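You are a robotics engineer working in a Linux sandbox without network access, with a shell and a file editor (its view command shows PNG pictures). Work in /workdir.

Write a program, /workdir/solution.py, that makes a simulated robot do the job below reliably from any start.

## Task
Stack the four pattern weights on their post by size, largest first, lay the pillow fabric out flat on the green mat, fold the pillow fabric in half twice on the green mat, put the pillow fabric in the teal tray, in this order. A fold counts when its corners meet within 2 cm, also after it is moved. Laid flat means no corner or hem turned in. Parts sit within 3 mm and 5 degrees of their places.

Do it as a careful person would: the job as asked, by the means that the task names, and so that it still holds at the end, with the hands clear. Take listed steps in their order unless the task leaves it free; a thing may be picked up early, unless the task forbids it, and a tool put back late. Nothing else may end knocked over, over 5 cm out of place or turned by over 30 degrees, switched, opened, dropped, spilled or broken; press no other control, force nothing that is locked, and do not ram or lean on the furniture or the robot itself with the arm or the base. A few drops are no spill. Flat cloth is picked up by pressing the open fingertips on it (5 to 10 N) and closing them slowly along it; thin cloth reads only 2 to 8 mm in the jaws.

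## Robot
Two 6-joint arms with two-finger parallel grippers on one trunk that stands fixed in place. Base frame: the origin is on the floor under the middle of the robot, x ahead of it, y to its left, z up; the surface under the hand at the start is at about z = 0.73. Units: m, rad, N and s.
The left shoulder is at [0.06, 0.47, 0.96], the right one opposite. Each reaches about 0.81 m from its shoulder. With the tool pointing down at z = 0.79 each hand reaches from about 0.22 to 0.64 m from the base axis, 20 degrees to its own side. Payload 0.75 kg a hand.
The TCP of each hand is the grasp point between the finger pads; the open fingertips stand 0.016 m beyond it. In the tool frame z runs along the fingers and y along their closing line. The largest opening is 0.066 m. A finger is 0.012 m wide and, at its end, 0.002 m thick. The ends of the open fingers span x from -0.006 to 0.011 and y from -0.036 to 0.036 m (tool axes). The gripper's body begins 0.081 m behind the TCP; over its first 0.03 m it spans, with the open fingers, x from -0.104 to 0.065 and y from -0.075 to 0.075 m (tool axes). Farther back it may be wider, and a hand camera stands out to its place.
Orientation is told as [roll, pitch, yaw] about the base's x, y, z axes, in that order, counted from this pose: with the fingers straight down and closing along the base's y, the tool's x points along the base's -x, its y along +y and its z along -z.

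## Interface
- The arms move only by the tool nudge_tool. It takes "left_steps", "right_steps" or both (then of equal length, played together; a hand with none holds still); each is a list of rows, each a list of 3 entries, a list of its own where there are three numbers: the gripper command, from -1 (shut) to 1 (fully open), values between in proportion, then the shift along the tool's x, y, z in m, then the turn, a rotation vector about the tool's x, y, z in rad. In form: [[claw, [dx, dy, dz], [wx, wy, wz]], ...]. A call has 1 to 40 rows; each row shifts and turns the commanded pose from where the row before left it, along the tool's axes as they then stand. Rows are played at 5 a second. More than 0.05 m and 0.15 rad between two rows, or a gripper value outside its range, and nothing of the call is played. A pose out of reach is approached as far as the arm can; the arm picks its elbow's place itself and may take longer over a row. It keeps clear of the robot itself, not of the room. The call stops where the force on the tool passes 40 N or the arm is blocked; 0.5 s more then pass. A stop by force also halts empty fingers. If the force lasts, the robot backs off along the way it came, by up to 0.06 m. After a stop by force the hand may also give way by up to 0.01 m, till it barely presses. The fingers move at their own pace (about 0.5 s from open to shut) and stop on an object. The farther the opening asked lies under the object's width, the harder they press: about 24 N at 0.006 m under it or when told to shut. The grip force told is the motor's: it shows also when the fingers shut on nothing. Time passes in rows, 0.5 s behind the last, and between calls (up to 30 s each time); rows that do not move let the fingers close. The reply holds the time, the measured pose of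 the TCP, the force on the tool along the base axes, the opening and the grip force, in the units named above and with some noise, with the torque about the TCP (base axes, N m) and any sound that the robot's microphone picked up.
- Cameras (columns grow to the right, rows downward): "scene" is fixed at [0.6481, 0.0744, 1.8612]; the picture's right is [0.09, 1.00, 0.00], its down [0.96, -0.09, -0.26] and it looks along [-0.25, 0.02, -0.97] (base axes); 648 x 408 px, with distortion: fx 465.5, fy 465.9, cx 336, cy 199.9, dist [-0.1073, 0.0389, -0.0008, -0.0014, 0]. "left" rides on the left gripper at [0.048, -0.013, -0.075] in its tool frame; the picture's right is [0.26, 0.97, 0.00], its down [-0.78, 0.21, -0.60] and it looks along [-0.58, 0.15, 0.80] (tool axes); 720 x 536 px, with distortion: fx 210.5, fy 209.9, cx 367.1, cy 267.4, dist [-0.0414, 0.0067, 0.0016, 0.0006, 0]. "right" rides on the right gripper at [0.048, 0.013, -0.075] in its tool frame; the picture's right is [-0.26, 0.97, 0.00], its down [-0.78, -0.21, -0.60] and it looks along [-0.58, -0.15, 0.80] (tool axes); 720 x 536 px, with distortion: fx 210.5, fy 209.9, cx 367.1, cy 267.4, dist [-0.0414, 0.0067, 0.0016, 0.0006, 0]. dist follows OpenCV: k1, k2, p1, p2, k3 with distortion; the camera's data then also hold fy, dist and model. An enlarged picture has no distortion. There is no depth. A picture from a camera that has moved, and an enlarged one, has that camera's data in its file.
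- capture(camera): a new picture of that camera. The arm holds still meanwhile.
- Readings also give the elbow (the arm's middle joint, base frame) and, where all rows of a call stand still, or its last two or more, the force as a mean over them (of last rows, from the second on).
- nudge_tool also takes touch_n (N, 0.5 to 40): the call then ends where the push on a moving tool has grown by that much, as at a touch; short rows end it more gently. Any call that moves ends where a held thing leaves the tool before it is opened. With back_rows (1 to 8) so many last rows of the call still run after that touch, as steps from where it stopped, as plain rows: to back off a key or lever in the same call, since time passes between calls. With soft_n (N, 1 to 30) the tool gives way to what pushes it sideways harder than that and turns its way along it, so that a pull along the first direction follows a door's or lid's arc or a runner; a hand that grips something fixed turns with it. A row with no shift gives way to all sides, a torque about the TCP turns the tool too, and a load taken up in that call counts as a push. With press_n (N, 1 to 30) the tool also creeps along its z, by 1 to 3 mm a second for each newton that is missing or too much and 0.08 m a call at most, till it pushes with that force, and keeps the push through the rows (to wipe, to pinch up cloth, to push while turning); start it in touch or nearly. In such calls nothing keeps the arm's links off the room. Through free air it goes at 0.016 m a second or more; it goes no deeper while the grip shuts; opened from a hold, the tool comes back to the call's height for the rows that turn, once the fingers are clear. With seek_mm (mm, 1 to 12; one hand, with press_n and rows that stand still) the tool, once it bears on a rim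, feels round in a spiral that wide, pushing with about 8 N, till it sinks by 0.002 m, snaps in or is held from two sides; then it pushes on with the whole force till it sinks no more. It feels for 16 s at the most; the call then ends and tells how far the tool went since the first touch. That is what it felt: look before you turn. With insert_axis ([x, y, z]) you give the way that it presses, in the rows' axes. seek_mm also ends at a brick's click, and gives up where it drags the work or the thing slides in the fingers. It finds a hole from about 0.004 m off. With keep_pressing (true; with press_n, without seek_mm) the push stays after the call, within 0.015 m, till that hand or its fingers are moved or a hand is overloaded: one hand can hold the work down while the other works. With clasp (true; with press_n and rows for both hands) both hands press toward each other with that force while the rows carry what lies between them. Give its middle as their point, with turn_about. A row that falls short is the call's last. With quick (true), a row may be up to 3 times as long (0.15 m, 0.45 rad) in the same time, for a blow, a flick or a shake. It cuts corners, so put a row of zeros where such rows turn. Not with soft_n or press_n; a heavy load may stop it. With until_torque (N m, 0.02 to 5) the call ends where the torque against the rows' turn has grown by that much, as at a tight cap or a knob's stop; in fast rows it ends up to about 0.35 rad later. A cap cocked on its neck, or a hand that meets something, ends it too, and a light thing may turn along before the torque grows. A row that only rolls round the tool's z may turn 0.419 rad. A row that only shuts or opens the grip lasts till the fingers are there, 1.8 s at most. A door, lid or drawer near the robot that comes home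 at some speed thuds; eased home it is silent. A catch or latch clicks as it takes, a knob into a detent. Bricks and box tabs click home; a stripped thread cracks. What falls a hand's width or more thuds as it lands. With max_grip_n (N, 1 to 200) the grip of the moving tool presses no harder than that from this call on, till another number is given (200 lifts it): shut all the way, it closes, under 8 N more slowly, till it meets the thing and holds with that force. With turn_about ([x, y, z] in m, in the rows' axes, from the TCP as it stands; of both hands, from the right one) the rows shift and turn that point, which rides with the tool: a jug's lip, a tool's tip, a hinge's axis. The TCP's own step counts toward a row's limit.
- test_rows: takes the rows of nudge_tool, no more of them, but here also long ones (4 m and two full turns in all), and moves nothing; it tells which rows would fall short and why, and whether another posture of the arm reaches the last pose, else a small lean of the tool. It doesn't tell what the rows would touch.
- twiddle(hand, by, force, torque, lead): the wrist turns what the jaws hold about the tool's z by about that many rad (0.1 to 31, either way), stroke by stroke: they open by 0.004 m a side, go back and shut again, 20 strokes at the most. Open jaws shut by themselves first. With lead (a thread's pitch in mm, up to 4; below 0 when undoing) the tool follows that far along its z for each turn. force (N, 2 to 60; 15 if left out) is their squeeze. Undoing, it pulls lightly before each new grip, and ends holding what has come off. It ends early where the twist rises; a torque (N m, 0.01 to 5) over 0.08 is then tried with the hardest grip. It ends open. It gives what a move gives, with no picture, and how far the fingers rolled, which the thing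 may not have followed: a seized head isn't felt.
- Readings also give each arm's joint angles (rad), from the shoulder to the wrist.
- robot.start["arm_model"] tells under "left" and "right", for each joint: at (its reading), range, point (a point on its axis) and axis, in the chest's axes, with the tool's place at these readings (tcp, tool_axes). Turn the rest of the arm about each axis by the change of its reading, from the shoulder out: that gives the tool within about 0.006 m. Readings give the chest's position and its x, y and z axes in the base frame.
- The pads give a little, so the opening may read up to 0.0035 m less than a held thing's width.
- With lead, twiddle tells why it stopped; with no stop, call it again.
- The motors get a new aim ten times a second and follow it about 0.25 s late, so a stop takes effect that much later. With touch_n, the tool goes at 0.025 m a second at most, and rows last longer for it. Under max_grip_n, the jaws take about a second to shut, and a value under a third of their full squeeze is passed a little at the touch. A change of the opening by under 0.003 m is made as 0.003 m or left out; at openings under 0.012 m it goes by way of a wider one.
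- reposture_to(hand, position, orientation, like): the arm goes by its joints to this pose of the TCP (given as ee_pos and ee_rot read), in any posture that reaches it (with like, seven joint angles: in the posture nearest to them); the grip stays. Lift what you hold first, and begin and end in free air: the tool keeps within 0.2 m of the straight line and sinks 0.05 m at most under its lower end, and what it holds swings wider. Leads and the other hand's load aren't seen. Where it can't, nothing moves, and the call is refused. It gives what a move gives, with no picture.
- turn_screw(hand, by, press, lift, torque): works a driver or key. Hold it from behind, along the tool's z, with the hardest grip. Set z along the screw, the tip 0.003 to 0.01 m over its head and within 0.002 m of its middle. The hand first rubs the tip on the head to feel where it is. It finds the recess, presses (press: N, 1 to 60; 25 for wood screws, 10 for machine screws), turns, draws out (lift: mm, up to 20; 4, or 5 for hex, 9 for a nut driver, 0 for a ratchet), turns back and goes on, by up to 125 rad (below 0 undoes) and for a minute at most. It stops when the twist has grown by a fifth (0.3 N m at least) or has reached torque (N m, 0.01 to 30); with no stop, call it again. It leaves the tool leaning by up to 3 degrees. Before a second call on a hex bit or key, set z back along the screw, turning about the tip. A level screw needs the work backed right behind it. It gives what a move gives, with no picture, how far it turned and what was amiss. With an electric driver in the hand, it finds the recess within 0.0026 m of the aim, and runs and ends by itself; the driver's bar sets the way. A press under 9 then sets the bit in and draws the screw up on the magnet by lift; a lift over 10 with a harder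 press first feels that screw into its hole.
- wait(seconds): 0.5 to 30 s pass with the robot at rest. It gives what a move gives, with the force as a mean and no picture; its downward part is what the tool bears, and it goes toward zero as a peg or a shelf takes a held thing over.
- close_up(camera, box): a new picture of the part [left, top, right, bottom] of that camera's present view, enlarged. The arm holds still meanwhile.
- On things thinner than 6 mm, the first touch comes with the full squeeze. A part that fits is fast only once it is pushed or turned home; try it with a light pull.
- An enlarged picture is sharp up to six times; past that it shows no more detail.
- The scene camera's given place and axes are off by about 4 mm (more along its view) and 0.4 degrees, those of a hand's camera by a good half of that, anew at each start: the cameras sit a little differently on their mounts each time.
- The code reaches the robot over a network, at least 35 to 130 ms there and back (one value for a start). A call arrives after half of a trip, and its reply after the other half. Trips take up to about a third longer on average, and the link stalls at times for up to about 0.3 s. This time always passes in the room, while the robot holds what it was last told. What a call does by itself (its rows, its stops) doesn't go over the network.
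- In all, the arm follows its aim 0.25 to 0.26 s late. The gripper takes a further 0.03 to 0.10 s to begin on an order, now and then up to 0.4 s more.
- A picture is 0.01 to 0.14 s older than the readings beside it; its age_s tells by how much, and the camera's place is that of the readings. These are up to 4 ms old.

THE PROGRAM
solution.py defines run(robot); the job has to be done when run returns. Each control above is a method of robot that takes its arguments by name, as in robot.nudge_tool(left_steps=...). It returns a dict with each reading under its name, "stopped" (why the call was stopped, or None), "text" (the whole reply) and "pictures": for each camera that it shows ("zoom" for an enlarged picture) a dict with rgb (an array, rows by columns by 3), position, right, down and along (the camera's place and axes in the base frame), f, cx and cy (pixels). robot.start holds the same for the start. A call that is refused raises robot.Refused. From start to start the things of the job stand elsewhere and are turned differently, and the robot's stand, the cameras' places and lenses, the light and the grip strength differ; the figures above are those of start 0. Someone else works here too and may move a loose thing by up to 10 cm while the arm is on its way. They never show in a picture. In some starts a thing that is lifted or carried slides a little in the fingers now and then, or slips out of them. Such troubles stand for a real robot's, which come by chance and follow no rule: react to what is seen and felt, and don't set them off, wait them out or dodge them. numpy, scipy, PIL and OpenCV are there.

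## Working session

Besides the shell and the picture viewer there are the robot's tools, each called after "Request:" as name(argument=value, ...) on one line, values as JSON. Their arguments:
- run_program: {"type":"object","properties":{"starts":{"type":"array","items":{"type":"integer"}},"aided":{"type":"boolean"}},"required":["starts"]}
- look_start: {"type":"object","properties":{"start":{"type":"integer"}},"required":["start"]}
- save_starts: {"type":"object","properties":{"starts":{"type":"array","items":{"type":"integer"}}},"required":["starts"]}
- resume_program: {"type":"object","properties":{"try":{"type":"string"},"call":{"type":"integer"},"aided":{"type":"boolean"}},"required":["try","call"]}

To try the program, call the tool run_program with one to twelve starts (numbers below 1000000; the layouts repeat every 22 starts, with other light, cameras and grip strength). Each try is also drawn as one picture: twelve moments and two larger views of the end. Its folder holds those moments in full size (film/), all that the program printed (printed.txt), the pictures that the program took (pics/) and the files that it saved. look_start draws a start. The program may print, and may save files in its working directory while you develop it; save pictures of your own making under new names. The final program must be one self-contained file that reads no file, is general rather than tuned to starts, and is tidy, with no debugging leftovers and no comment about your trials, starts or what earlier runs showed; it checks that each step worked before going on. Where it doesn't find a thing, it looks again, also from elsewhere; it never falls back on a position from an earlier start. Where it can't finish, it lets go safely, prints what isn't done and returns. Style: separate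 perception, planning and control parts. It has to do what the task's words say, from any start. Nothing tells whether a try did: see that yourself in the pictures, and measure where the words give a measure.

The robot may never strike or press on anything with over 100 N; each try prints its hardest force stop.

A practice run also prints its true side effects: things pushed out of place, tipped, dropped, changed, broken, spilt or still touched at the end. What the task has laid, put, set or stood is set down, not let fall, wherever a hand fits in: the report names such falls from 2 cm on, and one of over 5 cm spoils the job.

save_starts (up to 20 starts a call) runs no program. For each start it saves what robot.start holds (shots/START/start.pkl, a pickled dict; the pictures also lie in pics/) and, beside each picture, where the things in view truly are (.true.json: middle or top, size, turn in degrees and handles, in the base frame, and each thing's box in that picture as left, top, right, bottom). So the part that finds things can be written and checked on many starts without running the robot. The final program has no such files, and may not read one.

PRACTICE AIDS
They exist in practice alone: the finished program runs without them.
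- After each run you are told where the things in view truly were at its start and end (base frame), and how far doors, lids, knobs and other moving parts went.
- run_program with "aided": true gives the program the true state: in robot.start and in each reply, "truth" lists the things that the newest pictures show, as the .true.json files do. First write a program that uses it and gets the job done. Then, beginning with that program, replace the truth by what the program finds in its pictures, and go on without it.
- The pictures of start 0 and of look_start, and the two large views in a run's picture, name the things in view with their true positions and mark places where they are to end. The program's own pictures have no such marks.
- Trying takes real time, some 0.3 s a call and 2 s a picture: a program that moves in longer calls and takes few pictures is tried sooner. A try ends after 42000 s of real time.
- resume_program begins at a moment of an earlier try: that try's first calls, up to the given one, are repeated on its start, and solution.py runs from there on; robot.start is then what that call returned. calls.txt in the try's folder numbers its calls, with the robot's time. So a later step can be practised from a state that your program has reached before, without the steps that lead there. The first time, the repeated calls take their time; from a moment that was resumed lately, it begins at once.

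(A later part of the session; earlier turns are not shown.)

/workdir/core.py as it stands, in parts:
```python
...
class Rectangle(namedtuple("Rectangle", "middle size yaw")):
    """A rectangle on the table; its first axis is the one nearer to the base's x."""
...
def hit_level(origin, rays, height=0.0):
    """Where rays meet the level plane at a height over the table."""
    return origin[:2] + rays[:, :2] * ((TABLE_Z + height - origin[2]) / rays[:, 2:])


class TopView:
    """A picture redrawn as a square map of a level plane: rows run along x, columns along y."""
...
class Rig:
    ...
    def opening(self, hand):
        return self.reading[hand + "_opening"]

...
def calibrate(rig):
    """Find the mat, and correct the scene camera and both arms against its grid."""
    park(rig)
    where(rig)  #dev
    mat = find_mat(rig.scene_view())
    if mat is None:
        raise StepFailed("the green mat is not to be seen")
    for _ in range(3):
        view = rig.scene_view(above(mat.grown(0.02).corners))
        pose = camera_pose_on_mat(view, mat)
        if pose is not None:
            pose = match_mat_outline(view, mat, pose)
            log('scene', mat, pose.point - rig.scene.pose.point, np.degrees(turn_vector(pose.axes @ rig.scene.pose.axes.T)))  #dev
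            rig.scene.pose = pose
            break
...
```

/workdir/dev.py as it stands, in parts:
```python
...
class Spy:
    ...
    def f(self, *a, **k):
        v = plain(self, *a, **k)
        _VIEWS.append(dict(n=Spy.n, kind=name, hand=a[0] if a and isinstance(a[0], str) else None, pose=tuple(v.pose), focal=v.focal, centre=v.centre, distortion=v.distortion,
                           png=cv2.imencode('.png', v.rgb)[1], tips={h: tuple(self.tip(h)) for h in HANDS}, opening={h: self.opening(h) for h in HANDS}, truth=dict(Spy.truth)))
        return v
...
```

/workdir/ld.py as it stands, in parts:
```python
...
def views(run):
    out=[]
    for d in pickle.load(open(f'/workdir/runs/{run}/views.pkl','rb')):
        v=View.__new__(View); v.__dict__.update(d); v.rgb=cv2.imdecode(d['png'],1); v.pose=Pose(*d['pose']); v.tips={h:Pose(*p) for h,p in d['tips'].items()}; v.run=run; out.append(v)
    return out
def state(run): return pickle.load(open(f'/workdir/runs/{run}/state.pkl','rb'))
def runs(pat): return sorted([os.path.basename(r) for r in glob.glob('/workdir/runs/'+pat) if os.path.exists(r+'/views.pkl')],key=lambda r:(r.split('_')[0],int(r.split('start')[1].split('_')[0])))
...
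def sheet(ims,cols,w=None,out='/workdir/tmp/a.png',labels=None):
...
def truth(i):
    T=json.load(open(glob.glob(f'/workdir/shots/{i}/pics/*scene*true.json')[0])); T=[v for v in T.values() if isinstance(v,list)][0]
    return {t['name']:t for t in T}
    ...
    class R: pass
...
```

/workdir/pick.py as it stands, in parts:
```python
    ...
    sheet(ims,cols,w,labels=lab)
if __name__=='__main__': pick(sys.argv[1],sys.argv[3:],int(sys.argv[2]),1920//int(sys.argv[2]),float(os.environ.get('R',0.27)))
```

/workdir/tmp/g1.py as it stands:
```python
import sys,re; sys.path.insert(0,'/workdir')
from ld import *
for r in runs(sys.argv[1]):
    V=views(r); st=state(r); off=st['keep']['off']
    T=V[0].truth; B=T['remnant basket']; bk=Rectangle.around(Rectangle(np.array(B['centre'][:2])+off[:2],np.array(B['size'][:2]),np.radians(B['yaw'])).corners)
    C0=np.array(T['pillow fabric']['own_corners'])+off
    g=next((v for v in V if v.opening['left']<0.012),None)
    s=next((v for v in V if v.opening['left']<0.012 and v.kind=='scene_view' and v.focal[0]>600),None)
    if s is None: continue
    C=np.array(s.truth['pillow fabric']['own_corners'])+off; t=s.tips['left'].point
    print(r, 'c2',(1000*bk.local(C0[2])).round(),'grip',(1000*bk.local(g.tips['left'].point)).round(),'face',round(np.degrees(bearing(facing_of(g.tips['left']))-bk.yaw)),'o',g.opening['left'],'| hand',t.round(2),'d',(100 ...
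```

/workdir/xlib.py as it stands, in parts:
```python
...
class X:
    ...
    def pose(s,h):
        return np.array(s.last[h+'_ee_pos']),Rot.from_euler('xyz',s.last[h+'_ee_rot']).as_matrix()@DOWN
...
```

View /workdir/tmp/a.png

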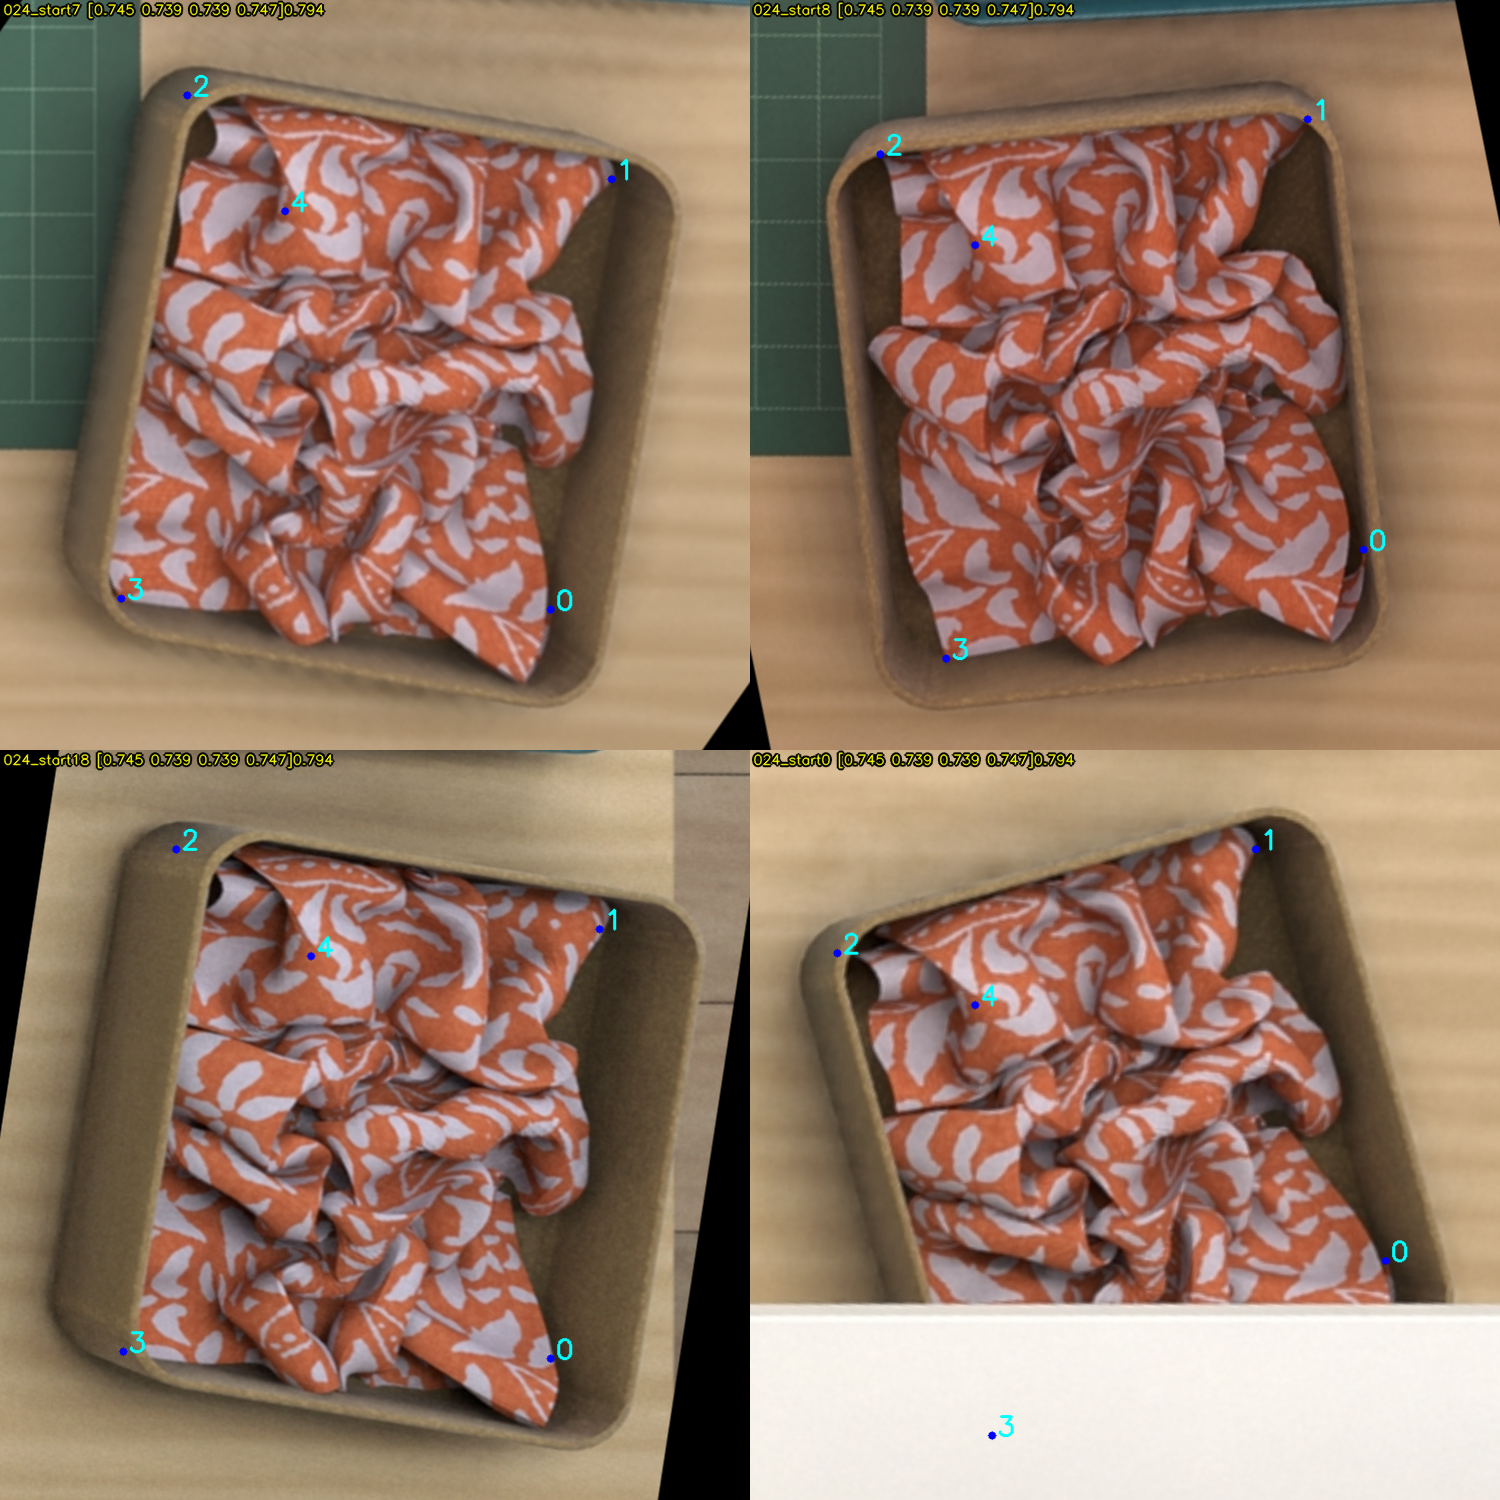

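```bash
cd /workdir && sed -i "s/T=V\[0\].truth;/T=[v for v in V if v.opening['left']>0.06 and v.n<45][-1].truth;/" tmp/g1.py && python3 tmp/g1.py '01[5678]*' | cut -c1-150; python3 tmp/g1.py '024*'; sed -n 1,60p tmp/src_018/7*fab* | grep -A12 "def draw_out"
```

```text
015_start0 c2 [-98. -81.] grip [-287.  -52.] face -16 o 0.0022 | hand [0.42 0.35 0.9 ] d [317. 195.  70. 267.] 0.28
015_start3 c2 [-98. -82.] grip [-277.  -98.] face -10 o 0.002 | hand [0.42 0.33 0.9 ] d [336. 191.  69. 274.] 0.27
015_start4 c2 [-97. -82.] grip [-243.  -95.] face 3 o 0.0022 | hand [0.39 0.31 0.9 ] d [385. 204.  74. 237.] 0.31
015_start6 c2 [-97. -82.] grip [-222. -138.] face 30 o 0.0019 | hand [0.4  0.32 0.9 ] d [373. 207.  70. 296.] 0.32
015_start7 c2 [-97. -82.] grip [-255.  -59.] face 10 o 0.0023 | hand [0.38 0.31 0.9 ] d [370. 198.  72. 261.] 0.35
015_start10 c2 [-97. -81.] grip [-218.  -38.] face -6 o 0.0022 | hand [0.45 0.35 0.9 ] d [373. 181.  68. 282.] 0.28
015_start18 c2 [-97. -82.] grip [-230. -144.] face 9 o 0.0022 | hand [0.39 0.31 0.9 ] d [374. 200.  73. 240.] 0.39
016_start0 c2 [-98. -81.] grip [-326. -159.] face -50 o 0.0027 | hand [0.41 0.24 0.89] d [291. 167.  50. 270.] 0.32
016_start3 c2 [-98. -82.] grip [-302. -190.] face -44 o 0.002 | hand [0.41 0.23 0.89] d [266. 176.  82. 253.] 0.28
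016_start4 c2 [-97. -82.] grip [-216. -169.] face -31 o 0.0022 | hand [0.41 0.24 0.89] d [316. 182.  74. 239.] 0.35
016_start6 c2 [-97. -82.] grip [-169. -203.] face -4 o 0.0019 | hand [0.41 0.23 0.89] d [375. 177.  75. 292.] 0.39
016_start7 c2 [-97. -82.] grip [-216. -128.] face -24 o 0.0021 | hand [0.41 0.24 0.89] d [381. 174.  73. 247.] 0.4
016_start10 c2 [-97. -81.] grip [-223. -124.] face -34 o 0.002 | hand [0.46 0.26 0.89] d [278. 201.  64. 276.] 0.29
016_start18 c2 [-97. -82.] grip [-196. -216.] face -25 o 0.0022 | hand [0.41 0.24 0.89] d [376. 169.  83. 314.] 0.34
017_start0 c2 [-98. -81.] grip [-61. -45.] face 37 o 0.0031 | hand [0.41 0.3  0.93] d [301. 199.  70. 274.] 0.24
017_start3 c2 [-98. -82.] grip [-55. -39.] face 43 o 0.011 | hand [0.41 0.29 0.93] d [471. 353. 276. 439.] 0.28
017_start4 c2 [-97. -82.] grip [-61. -45.] face 44 o 0.0 | hand [0.41 0.29 0.93] d [409. 306. 233. 375.] 0.28
017_start6 c2 [-97. -82.] grip [-62. -47.] face 43 o 0.0022 | hand [0.45 0.32 0.93] d [367. 216.  71. 258.] 0.27
017_start7 c2 [-97. -82.] grip [-62. -45.] face 43 o 0.0021 | hand [0.41 0.29 0.93] d [366. 217.  72. 275.] 0.24
017_start10 c2 [-97. -81.] grip [-61. -45.] face 43 o 0.0025 | hand [0.46 0.32 0.93] d [333. 208.  74. 294.] 0.21
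017_start18 c2 [-97. -82.] grip [-63. -45.] face 43 o 0.0022 | hand [0.41 0.3  0.93] d [345. 171.  85. 291.] 0.29
018_start0 c2 [-98. -81.] grip [-63. -44.] face 42 o 0.0023 | hand [0.41 0.3  0.93] d [275. 202.  82. 263.] 0.16
018_start3 c2 [-98. -82.] grip [-63. -45.] face 43 o 0.0073 | hand [0.41 0.29 0.93] d [352. 236. 213. 263.] 0.16
018_start4 c2 [-97. -82.] grip [-61. -47.] face 43 o 0.0029 | hand [0.41 0.29 0.93] d [322. 200. 252. 212.] 0.29
018_start7 c2 [-97. -82.] grip [-62. -47.] face 43 o 0.0029 | hand [0.41 0.29 0.93] d [365. 215.  81. 287.] 0.29
018_start8 c2 [-97. -82.] grip [-61. -46.] face 43 o 0.0023 | hand [0.41 0.3  0.93] d [364. 204.  83. 244.] 0.31
018_start10 c2 [-97. -81.] grip [-61. -48.] face 43 o 0.0044 | hand [0.46 0.32 0.93] d [342. 186.  55. 281.] 0.22
018_start18 c2 [-97. -82.] grip [-63. -46.] face 43 o 0.0041 | hand [0.41 0.3  0.93] d [377. 195.  80. 238.] 0.31
024_start0 c2 [-98. -81.] grip [-63. -37.] face 4 o 0.0022 | hand [0.41 0.25 0.84] d [225. 122.  63. 211.] 0.22
024_start1 c2 [-96. -82.] grip [-71. -49.] face 31 o 0.0034 | hand [0.41 0.25 0.84] d [194. 137.  56. 237.] 0.15
024_start2 c2 [-97. -83.] grip [-56. -35.] face 4 o 0.0027 | hand [0.45 0.27 0.84] d [140. 145.  74. 199.] 0.19
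024_start3 c2 [-98. -82.] grip [-57. -25.] face 22 o 0.003 | hand [0.41 0.25 0.84] d [286. 152.  80. 244.] 0.24
024_start4 c2 [-97. -82.] grip [-76. -47.] face 29 o 0.0032 | hand [0.41 0.24 0.84] d [222. 128.  50. 255.] 0.25
024_start5 c2 [-96. -83.] grip [-56. -37.] face 3 o 0.0022 | hand [0.44 0.26 0.84] d [180. 137.  78. 193.] 0.24
024_start7 c2 [-97. -82.] grip [-59. -39.] face 38 o 0.0029 | hand [0.41 0.24 0.84] d [284. 112.  83. 191.] 0.3
024_start8 c2 [-97. -82.] grip [-59. -47.] face 3 o 0.0035 | hand [0.42 0.25 0.84] d [306. 168.  56. 232.] 0.32
024_start10 c2 [-97. -81.] grip [-45. -32.] face 44 o 0.0036 | hand [0.45 0.27 0.84] d [208. 153.  82. 203.] 0.17
024_start13 c2 [-96. -83.] grip [-57. -40.] face 40 o 0.0025 | hand [0.41 0.25 0.84] d [322. 140.  77. 173.] 0.3
024_start16 c2 [-97. -82.] grip [-56. -38.] face -1 o 0.0032 | hand [0.43 0.26 0.84] d [278. 162.  62. 293.] 0.27
024_start18 c2 [-97. -82.] grip [-63. -29.] face 29 o 0.003 | hand [0.41 0.25 0.84] d [247. 119.  65. 210.] 0.23
def draw_out(rig, spot, hand):
    """Hang the fabric from one hand and trail its lower end on the mat."""
    arm, start = rig.arms[hand], rig.goal(hand)
    first = arm.within(np.array([spot.middle[0] - 0.04, -0.15 * SIDE[hand]]), 0.7)
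    last = first + (0.0, 0.43 * SIDE[hand])
    rig.move({hand: [reaching(arm, above(start.point, 0.15), facing_of(start)),
                     reaching(arm, above(arm.within(start.point, 0.58), 0.56)),
                     reaching(arm, above(first, 0.55))]}, speed=0.24, rest=2)
    rig.move({hand: [reaching(arm, above(first, 0.51)), reaching(arm, above((2 * first + last) / 3, 0.43)),
                     reaching(arm, above(last, 0.2))]})


GRIPS = {}
```

```bash
cd /workdir && cat > tmp/t2.py <<'E'
import sys; sys.path.insert(0,'/workdir')
from ld import *
def tile(v,mat,reach=0.33,w=320):
    t=TopView(v,mat.middle,reach,reach/w); im=t.rgb.copy(); f=v.truth.get('pillow fabric')
    if f:
        off=mat.middle-v.truth['green mat']['top'][:2]
        for k,c in enumerate(f['own_corners']):
            c=np.array(c)+np.r_[off,0]; p=hit_level(v.pose.point,(c-v.pose.point)[None])[0]
            q=tuple(int(x) for x in ((p-t.origin)/t.step)[::-1]); cv2.circle(im,q,4,(0,0,255),-1); cv2.putText(im,str(k),(q[0]+5,q[1]),0,0.9,(0,255,255),2)
    return im[90:-90]
if __name__=='__main__':
    ims=[];lab=[]
    for r in runs('01[5678]*'):
        mat=Rectangle(*state(r)['keep']['mat'])
        V=[v for v in views(r) if v.kind=='scene_view' and v.focal[0]>600 and v.opening['right']<0.012 and v.opening['left']>0.02]
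        if V: ims.append(tile(V[0],mat)); lab.append(f'{r}:{V[0].n}')
    sheet(ims,6,320,labels=lab)
E
python3 tmp/t2.py
```

```text
(no output)
```

View /workdir/tmp/a.png

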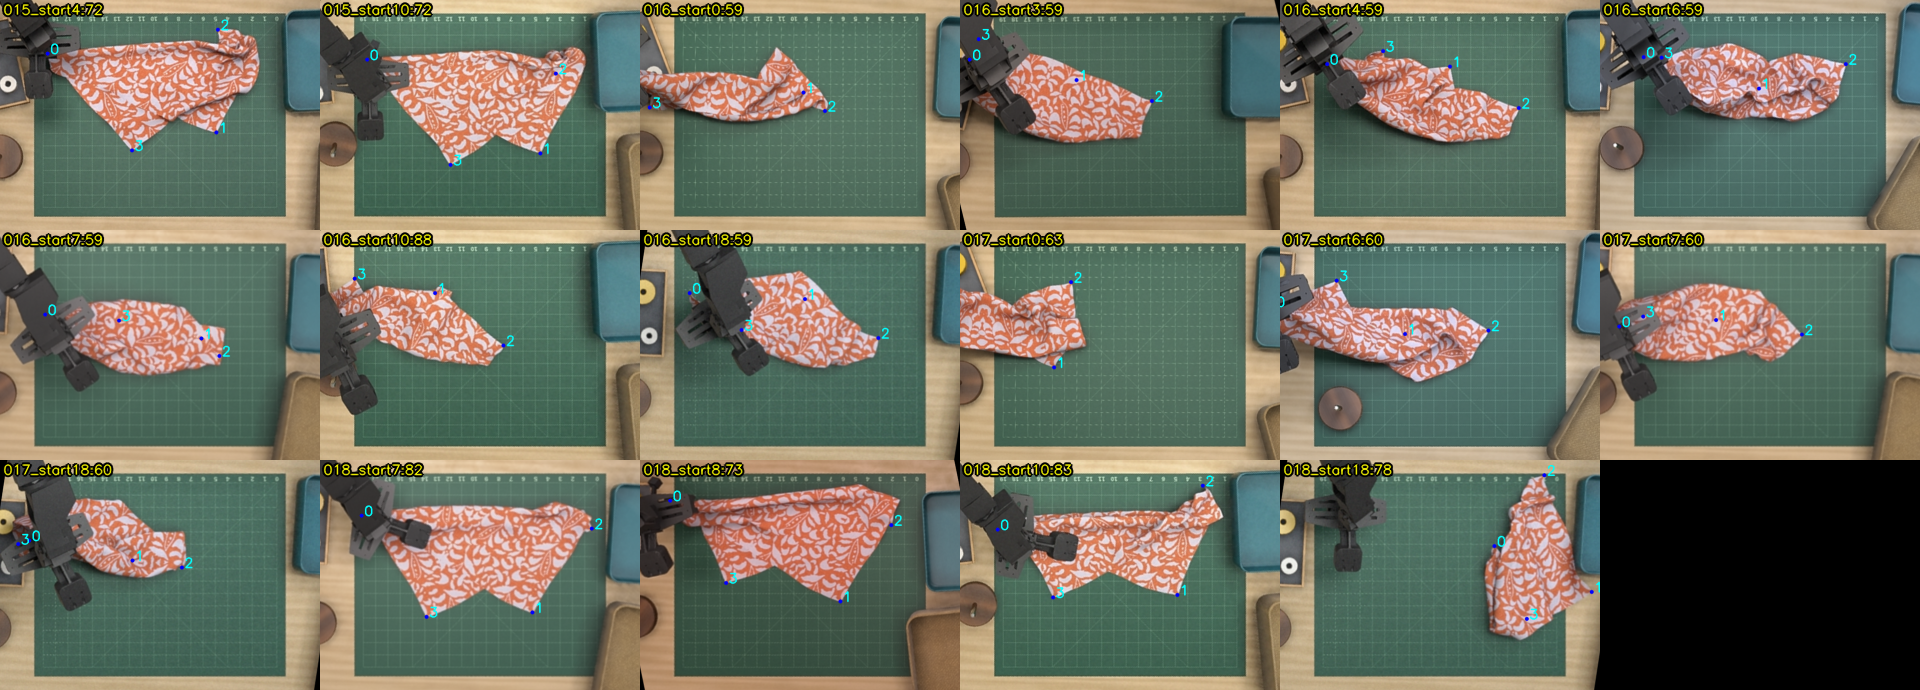

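```bash
cd /workdir && for s in 5 8 10; do grep -h -B4 -A1 ">>.*force" runs/024_start$s/log.txt | grep -v "STOP\|fabric \[" | cut -c1-250; echo ======; done; grep -h ">>" runs/024*/log.txt | grep -v "left the tool" | sed 's/^\[[^]]*\]//; s/[0-9.]\+/N/g' | cut -c1-170 | sort | uniq -c | sort -rn | head -20
```

```text
[142 185s 560r]    seen 0.0286 Rectangle(middle=array([0.3974, 0.2033]), size=array([0.1672, 0.234 ]), yaw=np.float64(-0.4270400113230779))
[146 191s 590r]    right [0.4095 0.1042 0.7363] err [-2.8 -2.4 -0.5] [-0.3  0.1 -0.2] F [-4.1, -8.9, 6.6] o 0.05 q [ 1.09  1.16  0.74 -0.28  0.78  0.54]
[148 194s 610r] PINCHED right 0.0022
[149 194s 611r] NOTE chord 0.17
[150 196s 624r]    >> nudge_tool ['stops so far: 1, the hardest at 45 N', 'stopped in row 5 (left hand): the force on the tool passed its limit at 45 N (the readings are from after the stop) (hand on the other arm); the commanded pose is now the meas
--
[188 261s 884r] NOTE SSbS 12 -22
[188 261s 884r] NOTE relay -1 1
[189 264s 886r]    >> nudge_tool ['stops so far: 1, the hardest at 45 N']
[190 266s 887r]    >> nudge_tool ['stops so far: 1, the hardest at 45 N']
[191 267s 891r]    >> nudge_tool ['stops so far: 2, the hardest at 45 N', 'stopped in row 1 (right hand): the force on the tool passed its limit at 42 N (the readings are from after the stop); the commanded pose is now the measured one']
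======
[287 375s 1093r] NOTE right inset 0.043 swing 0.09
[288 378s 1107r]    left [0.1548 0.2201 1.0002] err [-3.1  1.7  0.2] [-0.2  0.1  0.1] F [0.3, -2.8, -0.1] o 0.0103 q [ 1.22 -0.27  2.02 -0.04  1.44  0.04]
[288 378s 1107r]    right [0.4755 0.0795 0.7379] err [-5.6 -3.1 -7.1] [-0.8  0.6  0.2] F [-3.9, -5.7, 5.3] o 0.0023 q [0.92 1.14 0.79 0.01 0.71 0.77]
[288 378s 1107r] NOTE [72,[-1,20,7],[-16,-51,13],[-5,-42,38]]
[292 383s 1123r]    >> nudge_tool ['stops so far: 1, the hardest at 56 N', 'stopped in row 4 (right hand): the force on the tool passed its limit at 56 N (the readings are from after the stop); the commanded pose is now the measured one']
--
[296 383s 1128r]    seen 0.0254 Rectangle(middle=array([0.4665, 0.0149]), size=array([0.1736, 0.2345]), yaw=np.float64(0.17105773300347493))
[297 385s 1130r]    >> reposture_to ['stops so far: 1, the hardest at 56 N']
[298 388s 1139r]    >> nudge_tool ['stops so far: 1, the hardest at 56 N']
[299 389s 1143r]    >> nudge_tool ['stops so far: 1, the hardest at 56 N']
[300 390s 1148r]    >> nudge_tool ['stops so far: 2, the hardest at 56 N', 'stopped in row 2 (left hand): the force on the tool passed its limit at 43 N (the readings are from after the stop) (hand on the other arm); the commanded pose is now the mea
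--
[373 491s 1505r] NOTE chord 0.14
[374 492s 1510r]    >> nudge_tool ['stops so far: 2, the hardest at 56 N']
[375 494s 1516r]    >> nudge_tool ['stops so far: 2, the hardest at 56 N']
[376 495s 1520r]    >> nudge_tool ['stops so far: 2, the hardest at 56 N']
[377 498s 1521r]    >> nudge_tool ['stops so far: 3, the hardest at 56 N', 'stopped in row 8 (right hand): the force on the tool passed its limit at 48 N (the readings are from after the stop) (hand on the other arm); the commanded pose is now the me
======
[72 89s 252r]    seen 0.0275 Rectangle(middle=array([0.4231, 0.2335]), size=array([0.1689, 0.2432]), yaw=np.float64(-0.528696731714983))
[76 94s 267r]    right [0.4307 0.127  0.737 ] err [0.9 0.1 0.4] [-0.  -0.1 -0.2] F [-3.3, -7.4, 5.9] o 0.052 q [ 1.08  1.15  0.89 -0.6   0.46  0.78]
[78 97s 276r] PINCHED right 0.002
[79 97s 277r] NOTE chord 0.16
[83 103s 296r]    >> nudge_tool ['stops so far: 1, the hardest at 40 N', 'stopped in row 4 (left hand): the force on the tool passed its limit at 40 N (the readings are from after the stop); the commanded pose is now the measured one']
--
[234 340s 1193r]    >> nudge_tool ['stops so far: 1, the hardest at 40 N']
[235 342s 1198r]    >> nudge_tool ['stops so far: 1, the hardest at 40 N']
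[235 342s 1198r] PINCHED left 0.0088
[236 342s 1199r] NOTE chord 0.21
[237 344s 1208r]    >> nudge_tool ['stops so far: 2, the hardest at 45 N', 'stopped in row 5 (right hand): the force on the tool passed its limit at 45 N (the readings are from after the stop) (hand on the other arm); the commanded pose is now the me
--
[295 436s 1573r]    >> nudge_tool ['stops so far: 2, the hardest at 45 N']
[297 436s 1575r]    seen 0.0397 Rectangle(middle=array([ 0.4742, -0.0806]), size=array([0.1674, 0.4033]), yaw=np.float64(-0.16138343415911222))
[298 439s 1583r]    >> nudge_tool ['stops so far: 2, the hardest at 45 N']
[300 441s 1588r]    >> nudge_tool ['stops so far: 3, the hardest at 48 N', 'stopped in row 3 (left hand): the force on the tool passed its limit at 48 N (the readings are from after the stop); the commanded pose is now the measured one']
======
    473     >> nudge_tool ['stops so far: N, the hardest at N N']
     73     >> nudge_tool ['left hand out of reach, approached as far as the arm can: row N (row N: joint N at its end (N is at the shoulder); short by N m and N rad)']
     26     >> nudge_tool ['stops so far: N']
     24     >> nudge_tool ['left hand out of reach, approached as far as the arm can: row N (row N: the arm is stretched; short by N m and N rad)']
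     12     >> reposture_to ['stops so far: N, the hardest at N N']
      4     >> nudge_tool ['stops so far: N, the hardest at N N', 'stopped in row N (right hand): the force on the tool passed its limit at N N (the readings are from after the s
      4     >> nudge_tool ['stops so far: N, the hardest at N N', 'stopped in row N (left hand): the force on the tool passed its limit at N N (the readings are from after the st
      4     >> nudge_tool ['left hand out of reach, approached as far as the arm can: row N (row N: the arm would meet the other arm; short by N m and N rad)']
      3     >> nudge_tool ['the right wrist leant on something, up to N N', 'stops so far: N, the hardest at N N']
      3     >> nudge_tool ['right hand out of reach, approached as far as the arm can: row N (row N: the arm is stretched; short by N m and N rad)']
      2     >> reposture_to ['stops so far: N']
      1     >> nudge_tool ['left hand out of reach, approached as far as the arm can: row N (row N: the arm would meet the other arm; short by N m and N rad)', 'the right wrist l
      1     >> nudge_tool ['left hand out of reach, approached as far as the arm can: row N (row N: the arm would meet the other arm; short by N m and N rad)', 'stops so far: N, 
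      1     >> nudge_tool ['left hand out of reach, approached as far as the arm can: row N (row N: joint N at its end (N is at the shoulder); short by N m and N rad)', 'stops so
      1     >> nudge_tool ["right hand out of reach, approached as far as the arm can: row N (row N: the arm can't take that pose from this posture; short by N m and N rad)"]
```

```bash
cd /workdir && R=0.27 python3 pick.py 024 5 8:209-318
```

```text
(no output)
```

View /workdir/tmp/a.png

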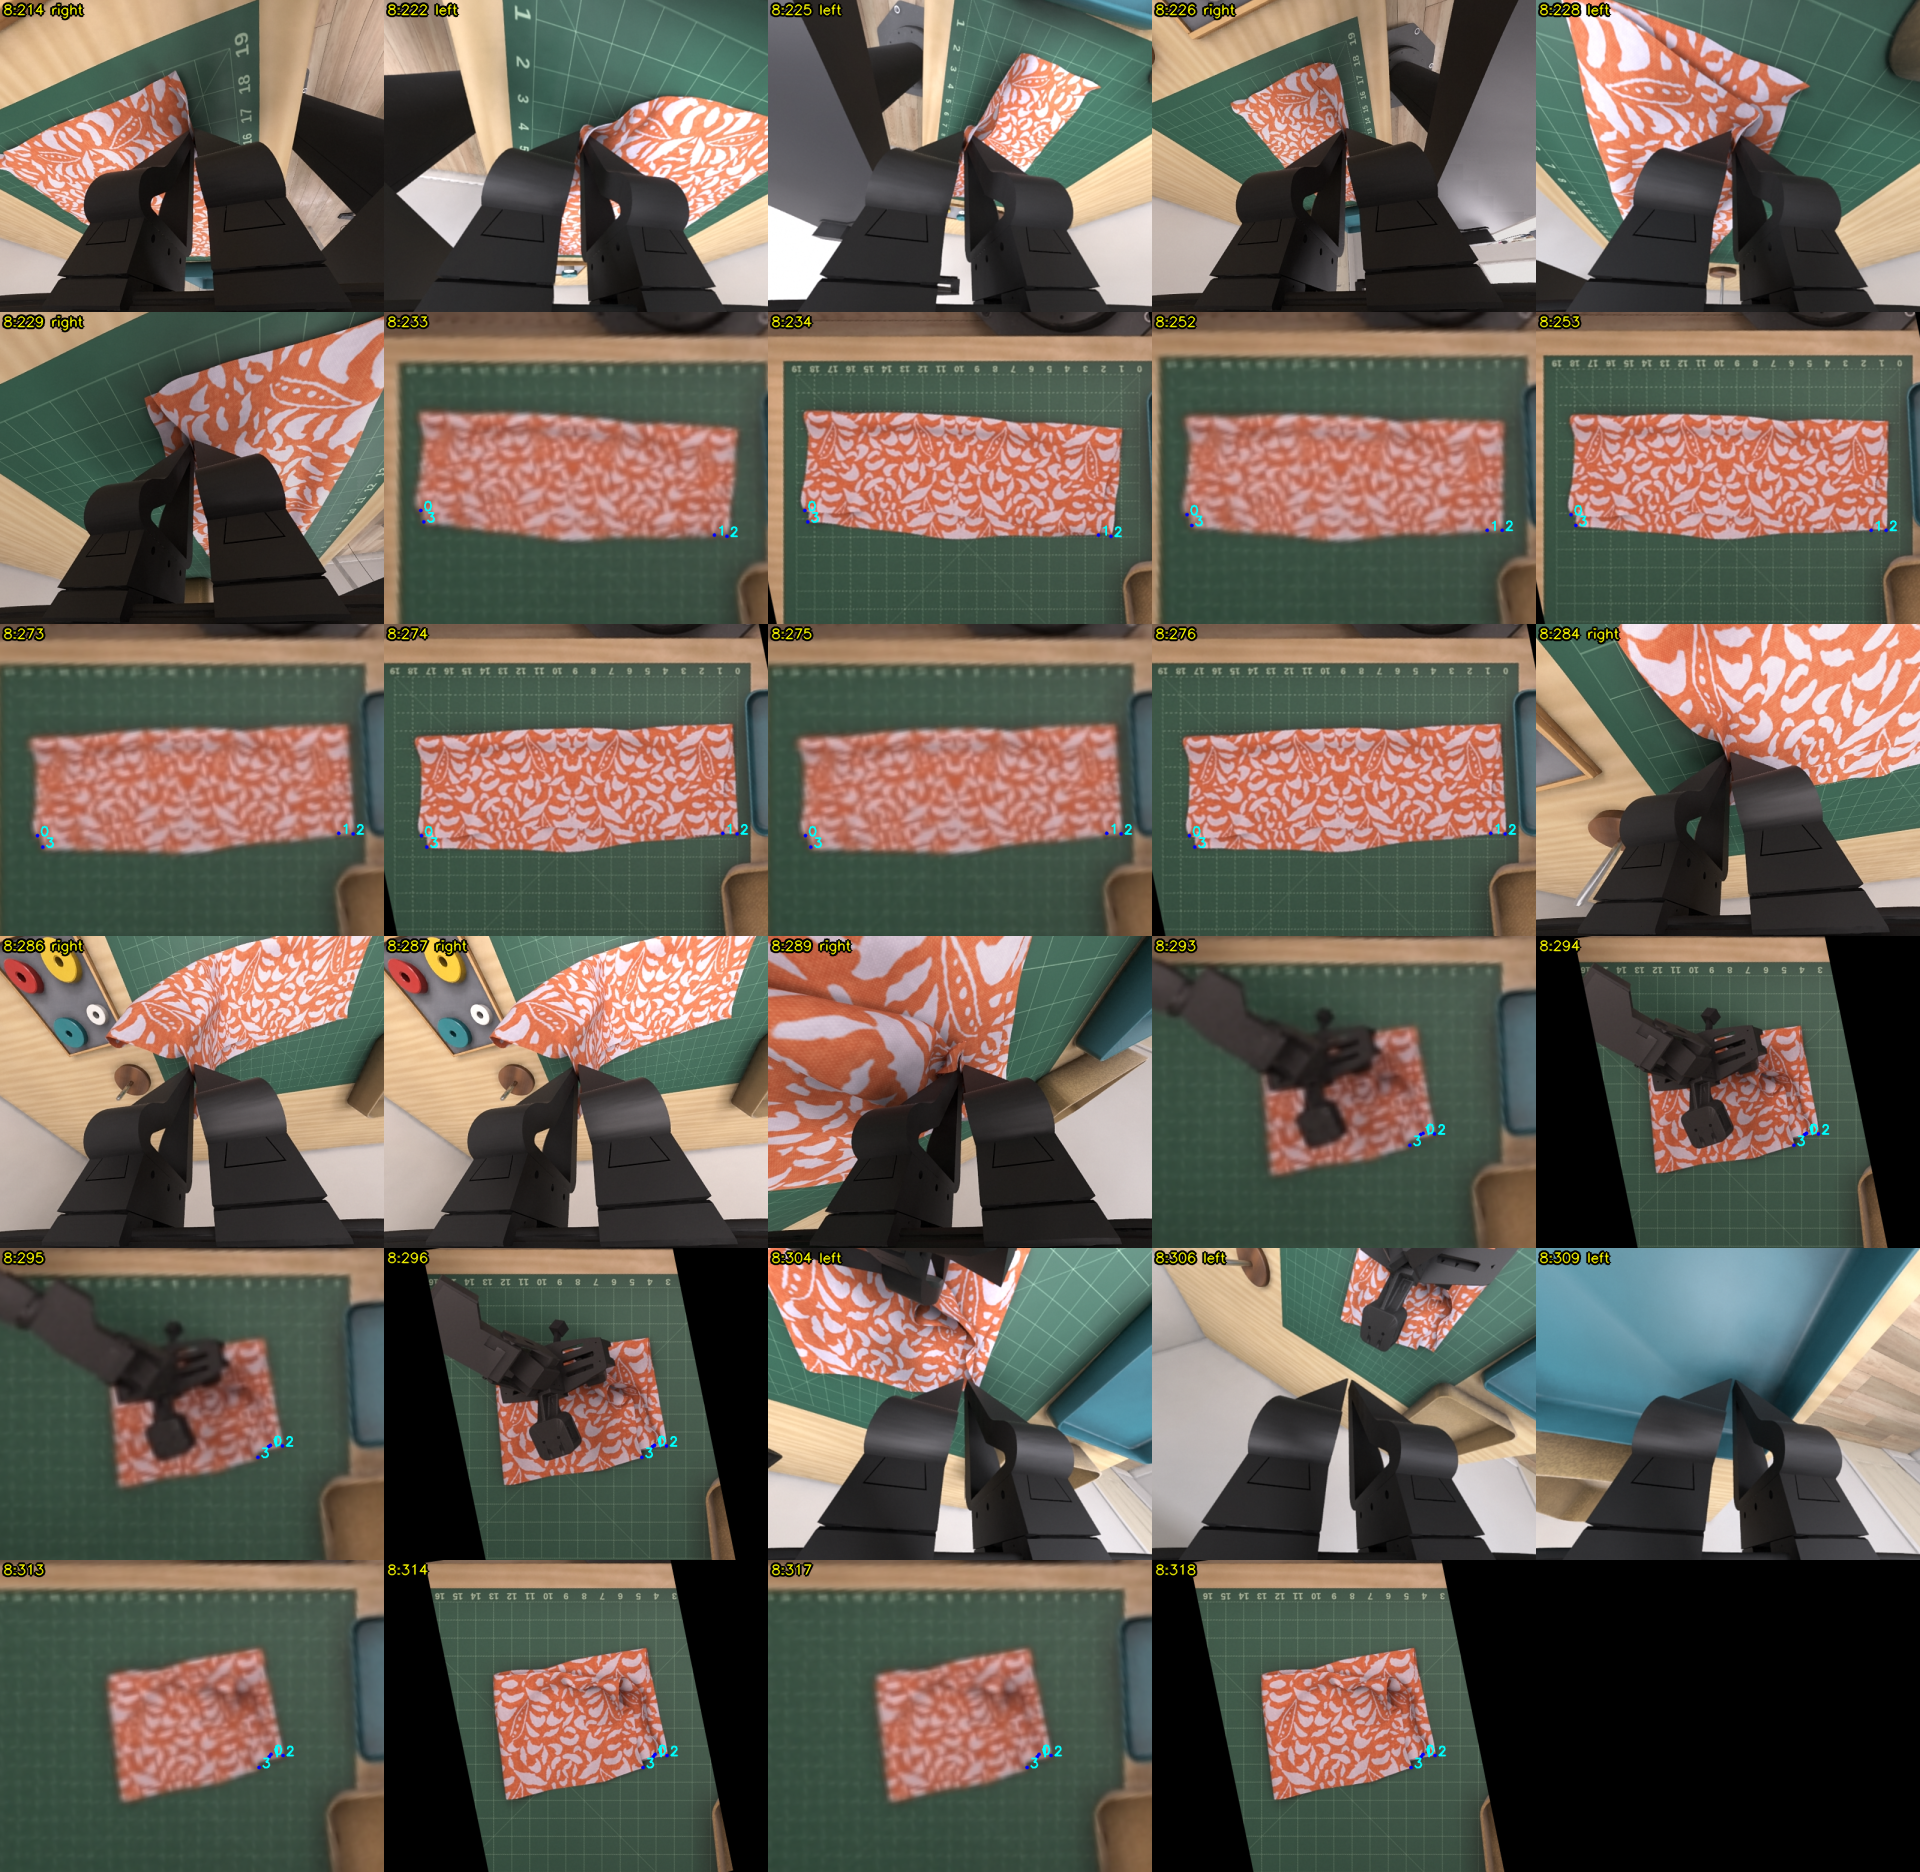

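```bash
cd /workdir && cat > tmp/st.py <<'E'
import sys; sys.path.insert(0,'/workdir')
from ld import *
for arg in sys.argv[1:]:
    r,h,a,b=arg.split(':'); S=state(r)['states']; h={'l':'left','r':'right'}[h]; print(r,h)
    for n in range(int(a),int(b)+1):
        d=pickle.loads(S[n]); R=d['reading']; print(n,R['t'],R[h+'_ee_pos'],R[h+'_ee_rot'],'q',R[h+'_joint angles'],'F',R[h+'_wrist_force'],'aim',d['aim'][h].round(2),'cmd',d['command'][h][0].round(3),d['adrift'] or '')
E
python3 tmp/st.py 024_start8:r:288:292 024_start5:r:189:191 024_start10:l:297:300 024_start10:r:300:300 024_start10:l:82:83 024_start10:r:83:83 024_start1:l:62:66 024_start7:l:137:140; grep -h "leant" runs/024*/log.txt | cut -c1-120; grep -h ">>" runs/024_start1/log.txt | sed -n 2p; cat runs/024_start8/printed.txt | head -5
```

```text
024_start8 right
288 378.4 [0.4678, 0.0666, 0.7493] [0.372, -0.34, 0.071] q [0.918, 1.143, 0.0, 0.787, 0.012, 0.714, 0.775] F [-3.9, -5.7, 5.3] aim [0.91 1.15 0.76 0.01 0.72 0.78] cmd [0.474 0.073 0.761] 
289 378.4 [0.4678, 0.0666, 0.7493] [0.372, -0.34, 0.071] q [0.918, 1.143, 0.0, 0.787, 0.012, 0.714, 0.775] F [-3.9, -5.7, 5.3] aim [0.91 1.15 0.76 0.01 0.72 0.78] cmd [0.474 0.073 0.761] 
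290 380.3 [0.4672, 0.0703, 0.7534] [0.379, -0.347, 0.07] q [0.923, 1.143, 0.0, 0.777, 0.009, 0.716, 0.78] F [-1.9, -2.3, 3.8] aim [0.91 1.15 0.76 0.01 0.72 0.78] cmd [0.474 0.073 0.761] 
291 382.1 [0.464, 0.0988, 0.8068] [0.384, -0.351, 0.073] q [0.955, 1.201, 0.0, 0.478, -0.009, 0.948, 0.813] F [-5.9, -8.0, 1.0] aim [ 0.95  1.2   0.45 -0.01  0.95  0.82] cmd [0.47  0.105 0.826] 
292 383.3 [0.409, 0.0344, 0.7658] [0.213, -0.216, 0.276] q [0.955, 0.97, 0.0, 1.025, 0.044, 0.848, 0.632] F [-1.2, -1.5, 1.2] aim [ 1.21 -0.28  2.02  0.01  1.43  0.  ] cmd [ 0.151 -0.223  1.021] 
024_start5 right
189 264.4 [0.4063, -0.1197, 0.8489] [-0.073, 0.042, 1.021] q [0.824, 0.621, 0.0, 1.365, -0.086, 1.185, -0.166] F [-4.1, -5.3, -0.5] aim [ 0.84  0.59  1.35 -0.09  1.16 -0.2 ] cmd [ 0.414 -0.102  0.876] 
190 265.6 [0.4005, -0.1254, 0.7464] [-0.072, 0.044, 1.026] q [0.824, 0.782, 0.0, 1.454, -0.098, 0.935, -0.145] F [-1.7, -1.7, 18.8] aim [ 0.84  0.77  1.42 -0.1   0.9  -0.18] cmd [ 0.41  -0.104  0.76 ] 
191 266.7 [0.4028, -0.1239, 0.7464] [-0.066, 0.061, 1.063] q [0.822, 0.799, 0.0, 1.421, -0.094, 0.969, -0.187] F [1.7, 3.2, 3.9] aim [ 0.84  0.81  1.37 -0.1   0.91 -0.18] cmd [ 0.419 -0.094  0.756] 
024_start10 left
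297 435.6 [0.153, 0.2047, 1.0084] [-0.017, -0.016, -1.122] q [1.222, -0.25, 0.0, 2.012, 0.017, 1.363, 0.096] F [-0.2, -1.2, -0.5] aim [ 1.25 -0.28  2.02 -0.01  1.34  0.08] cmd [0.15  0.204 1.022] 
298 439.0 [0.4542, 0.1037, 0.8427] [0.0, -0.007, 0.23] q [0.75, 0.771, 0.0, 1.108, -0.005, 1.258, 0.983] F [-6.6, 5.2, -0.4] aim [ 0.78  0.74  1.06 -0.01  1.27  0.97] cmd [0.458 0.081 0.877] 
299 439.0 [0.4542, 0.1037, 0.8427] [0.0, -0.007, 0.23] q [0.75, 0.771, 0.0, 1.108, -0.005, 1.258, 0.983] F [-6.6, 5.2, -0.4] aim [ 0.78  0.74  1.06 -0.01  1.27  0.97] cmd [0.458 0.081 0.877] 
300 440.6 [0.4504, 0.1064, 0.7497] [0.004, -0.002, 0.231] q [0.75, 0.908, 0.0, 1.18, -0.003, 1.056, 0.983] F [-1.3, 1.4, 2.8] aim [ 0.78  0.9   1.15 -0.01  1.02  0.97] cmd [0.453 0.083 0.76 ] 
024_start10 right
300 440.6 [0.4529, -0.2713, 0.8518] [-0.01, 0.06, 0.48] q [0.473, 0.478, 0.0, 1.607, -0.012, 1.115, -0.003] F [-0.3, 0.0, -0.5] aim [ 0.47  0.47  1.61 -0.02  1.12  0.  ] cmd [ 0.454 -0.273  0.856] 
024_start10 left
82 101.3 [0.4528, 0.1862, 0.8199] [0.01, -0.039, -0.449] q [0.632, 0.606, 0.0, 1.503, -0.019, 0.998, 0.192] F [0.7, -0.1, -9.1] aim [ 0.64  0.57  1.51 -0.01  0.99  0.19] cmd [0.458 0.177 0.847] 
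83 102.6 [0.3807, 0.2016, 0.8192] [0.025, 0.117, -0.6] q [0.702, 0.51, 0.0, 1.684, -0.014, 1.066, 0.108] F [-2.0, 3.2, -0.5] aim [ 1.25 -0.28  2.02 -0.01  1.34  0.08] cmd [0.15  0.204 1.022] 
024_start10 right
83 102.6 [0.4187, 0.1196, 0.7845] [-0.044, -0.747, 0.784] q [1.096, 1.051, 0.0, 0.955, -0.56, 0.49, 0.74] F [-1.7, -1.7, 0.4] aim [ 1.08  1.07  0.95 -0.55  0.48  0.73] cmd [0.433 0.114 0.791] 
024_start1 left
62 71.4 [0.4077, 0.2436, 0.8531] [0.002, -0.009, -0.585] q [0.578, 0.368, 0.0, 1.789, -0.002, 0.977, -0.007] F [-0.1, 0.8, 1.3] aim [ 0.58  0.36  1.79 -0.    0.98  0.  ] cmd [0.41  0.243 0.856] {'right'}
63 72.8 [0.413, 0.1489, 0.8579] [-0.004, -0.019, -0.586] q [0.738, 0.532, 0.0, 1.491, 0.002, 1.101, 0.15] F [-3.7, 5.1, 0.3] aim [ 0.75  0.76  1.43 -0.    0.99  0.16] cmd [0.421 0.137 0.764] {'right'}
64 74.8 [0.4134, 0.1479, 0.8577] [-0.005, -0.021, -0.586] q [0.738, 0.534, 0.0, 1.485, 0.003, 1.101, 0.148] F [2.3, -2.5, 0.2] aim [ 0.75  0.76  1.43 -0.    0.99  0.16] cmd [0.421 0.137 0.764] {'right'}
65 75.8 [0.4128, 0.1496, 0.9275] [0.0, -0.007, -0.578] q [0.738, 0.454, 0.0, 1.374, -0.002, 1.307, 0.159] F [-0.2, -0.2, -3.0] aim [ 0.75  0.64  1.4  -0.    1.14  0.16] cmd [0.421 0.136 0.845] {'right'}
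66 78.1 [0.1377, 0.2302, 1.1011] [0.031, -0.075, -1.213] q [1.286, -0.393, 0.0, 1.829, -0.037, 1.634, 0.07] F [1.0, -3.6, 1.9] aim [ 1.23 -0.28  2.02 -0.    1.39  0.02] cmd [0.15  0.214 1.022] {'right'}
024_start7 left
137 195.7 [0.4142, 0.2251, 0.8531] [-0.08, -0.064, -0.59] q [0.567, 0.38, 0.0, 1.77, 0.103, 0.932, -0.086] F [0.3, -0.7, 1.3] aim [ 0.56  0.37  1.76  0.1   0.94 -0.09] cmd [0.419 0.227 0.859] 
138 197.2 [0.4139, 0.1309, 0.8564] [-0.092, -0.052, -0.598] q [0.73, 0.548, 0.0, 1.473, 0.098, 1.059, 0.082] F [-3.8, 3.0, 0.5] aim [0.73 0.72 1.51 0.1  0.84 0.08] cmd [0.417 0.129 0.765] 
139 198.4 [0.4144, 0.1305, 0.8563] [-0.092, -0.052, -0.597] q [0.73, 0.55, 0.0, 1.47, 0.096, 1.061, 0.084] F [-3.7, 4.5, 0.3] aim [0.73 0.72 1.51 0.1  0.84 0.08] cmd [0.417 0.129 0.765] 
140 199.7 [0.4185, 0.1289, 0.9267] [-0.098, -0.056, -0.606] q [0.724, 0.476, 0.0, 1.344, 0.096, 1.257, 0.087] F [0.1, -1.2, -2.0] aim [0.73 0.58 1.49 0.1  1.   0.08] cmd [0.422 0.125 0.849] 
[378 499s 1523r]    >> nudge_tool ['the right wrist leant on something, up to 29 N', 'stops so far: 3, the hardest at 56
[379 500s 1524r]    >> nudge_tool ['the right wrist leant on something, up to 20 N', 'stops so far: 3, the hardest at 56
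[380 502s 1525r]    >> nudge_tool ['left hand out of reach, approached as far as the arm can: row 2 (row 2: the arm woul
[381 504s 1526r]    >> nudge_tool ['the right wrist leant on something, up to 4 N', 'stops so far: 3, the hardest at 56 
[63 73s 219r]    >> nudge_tool ['left hand out of reach, approached as far as the arm can: row 3 (row 3: the arm would meet the other arm; short by 0.007 m and 0.0 rad)']
```

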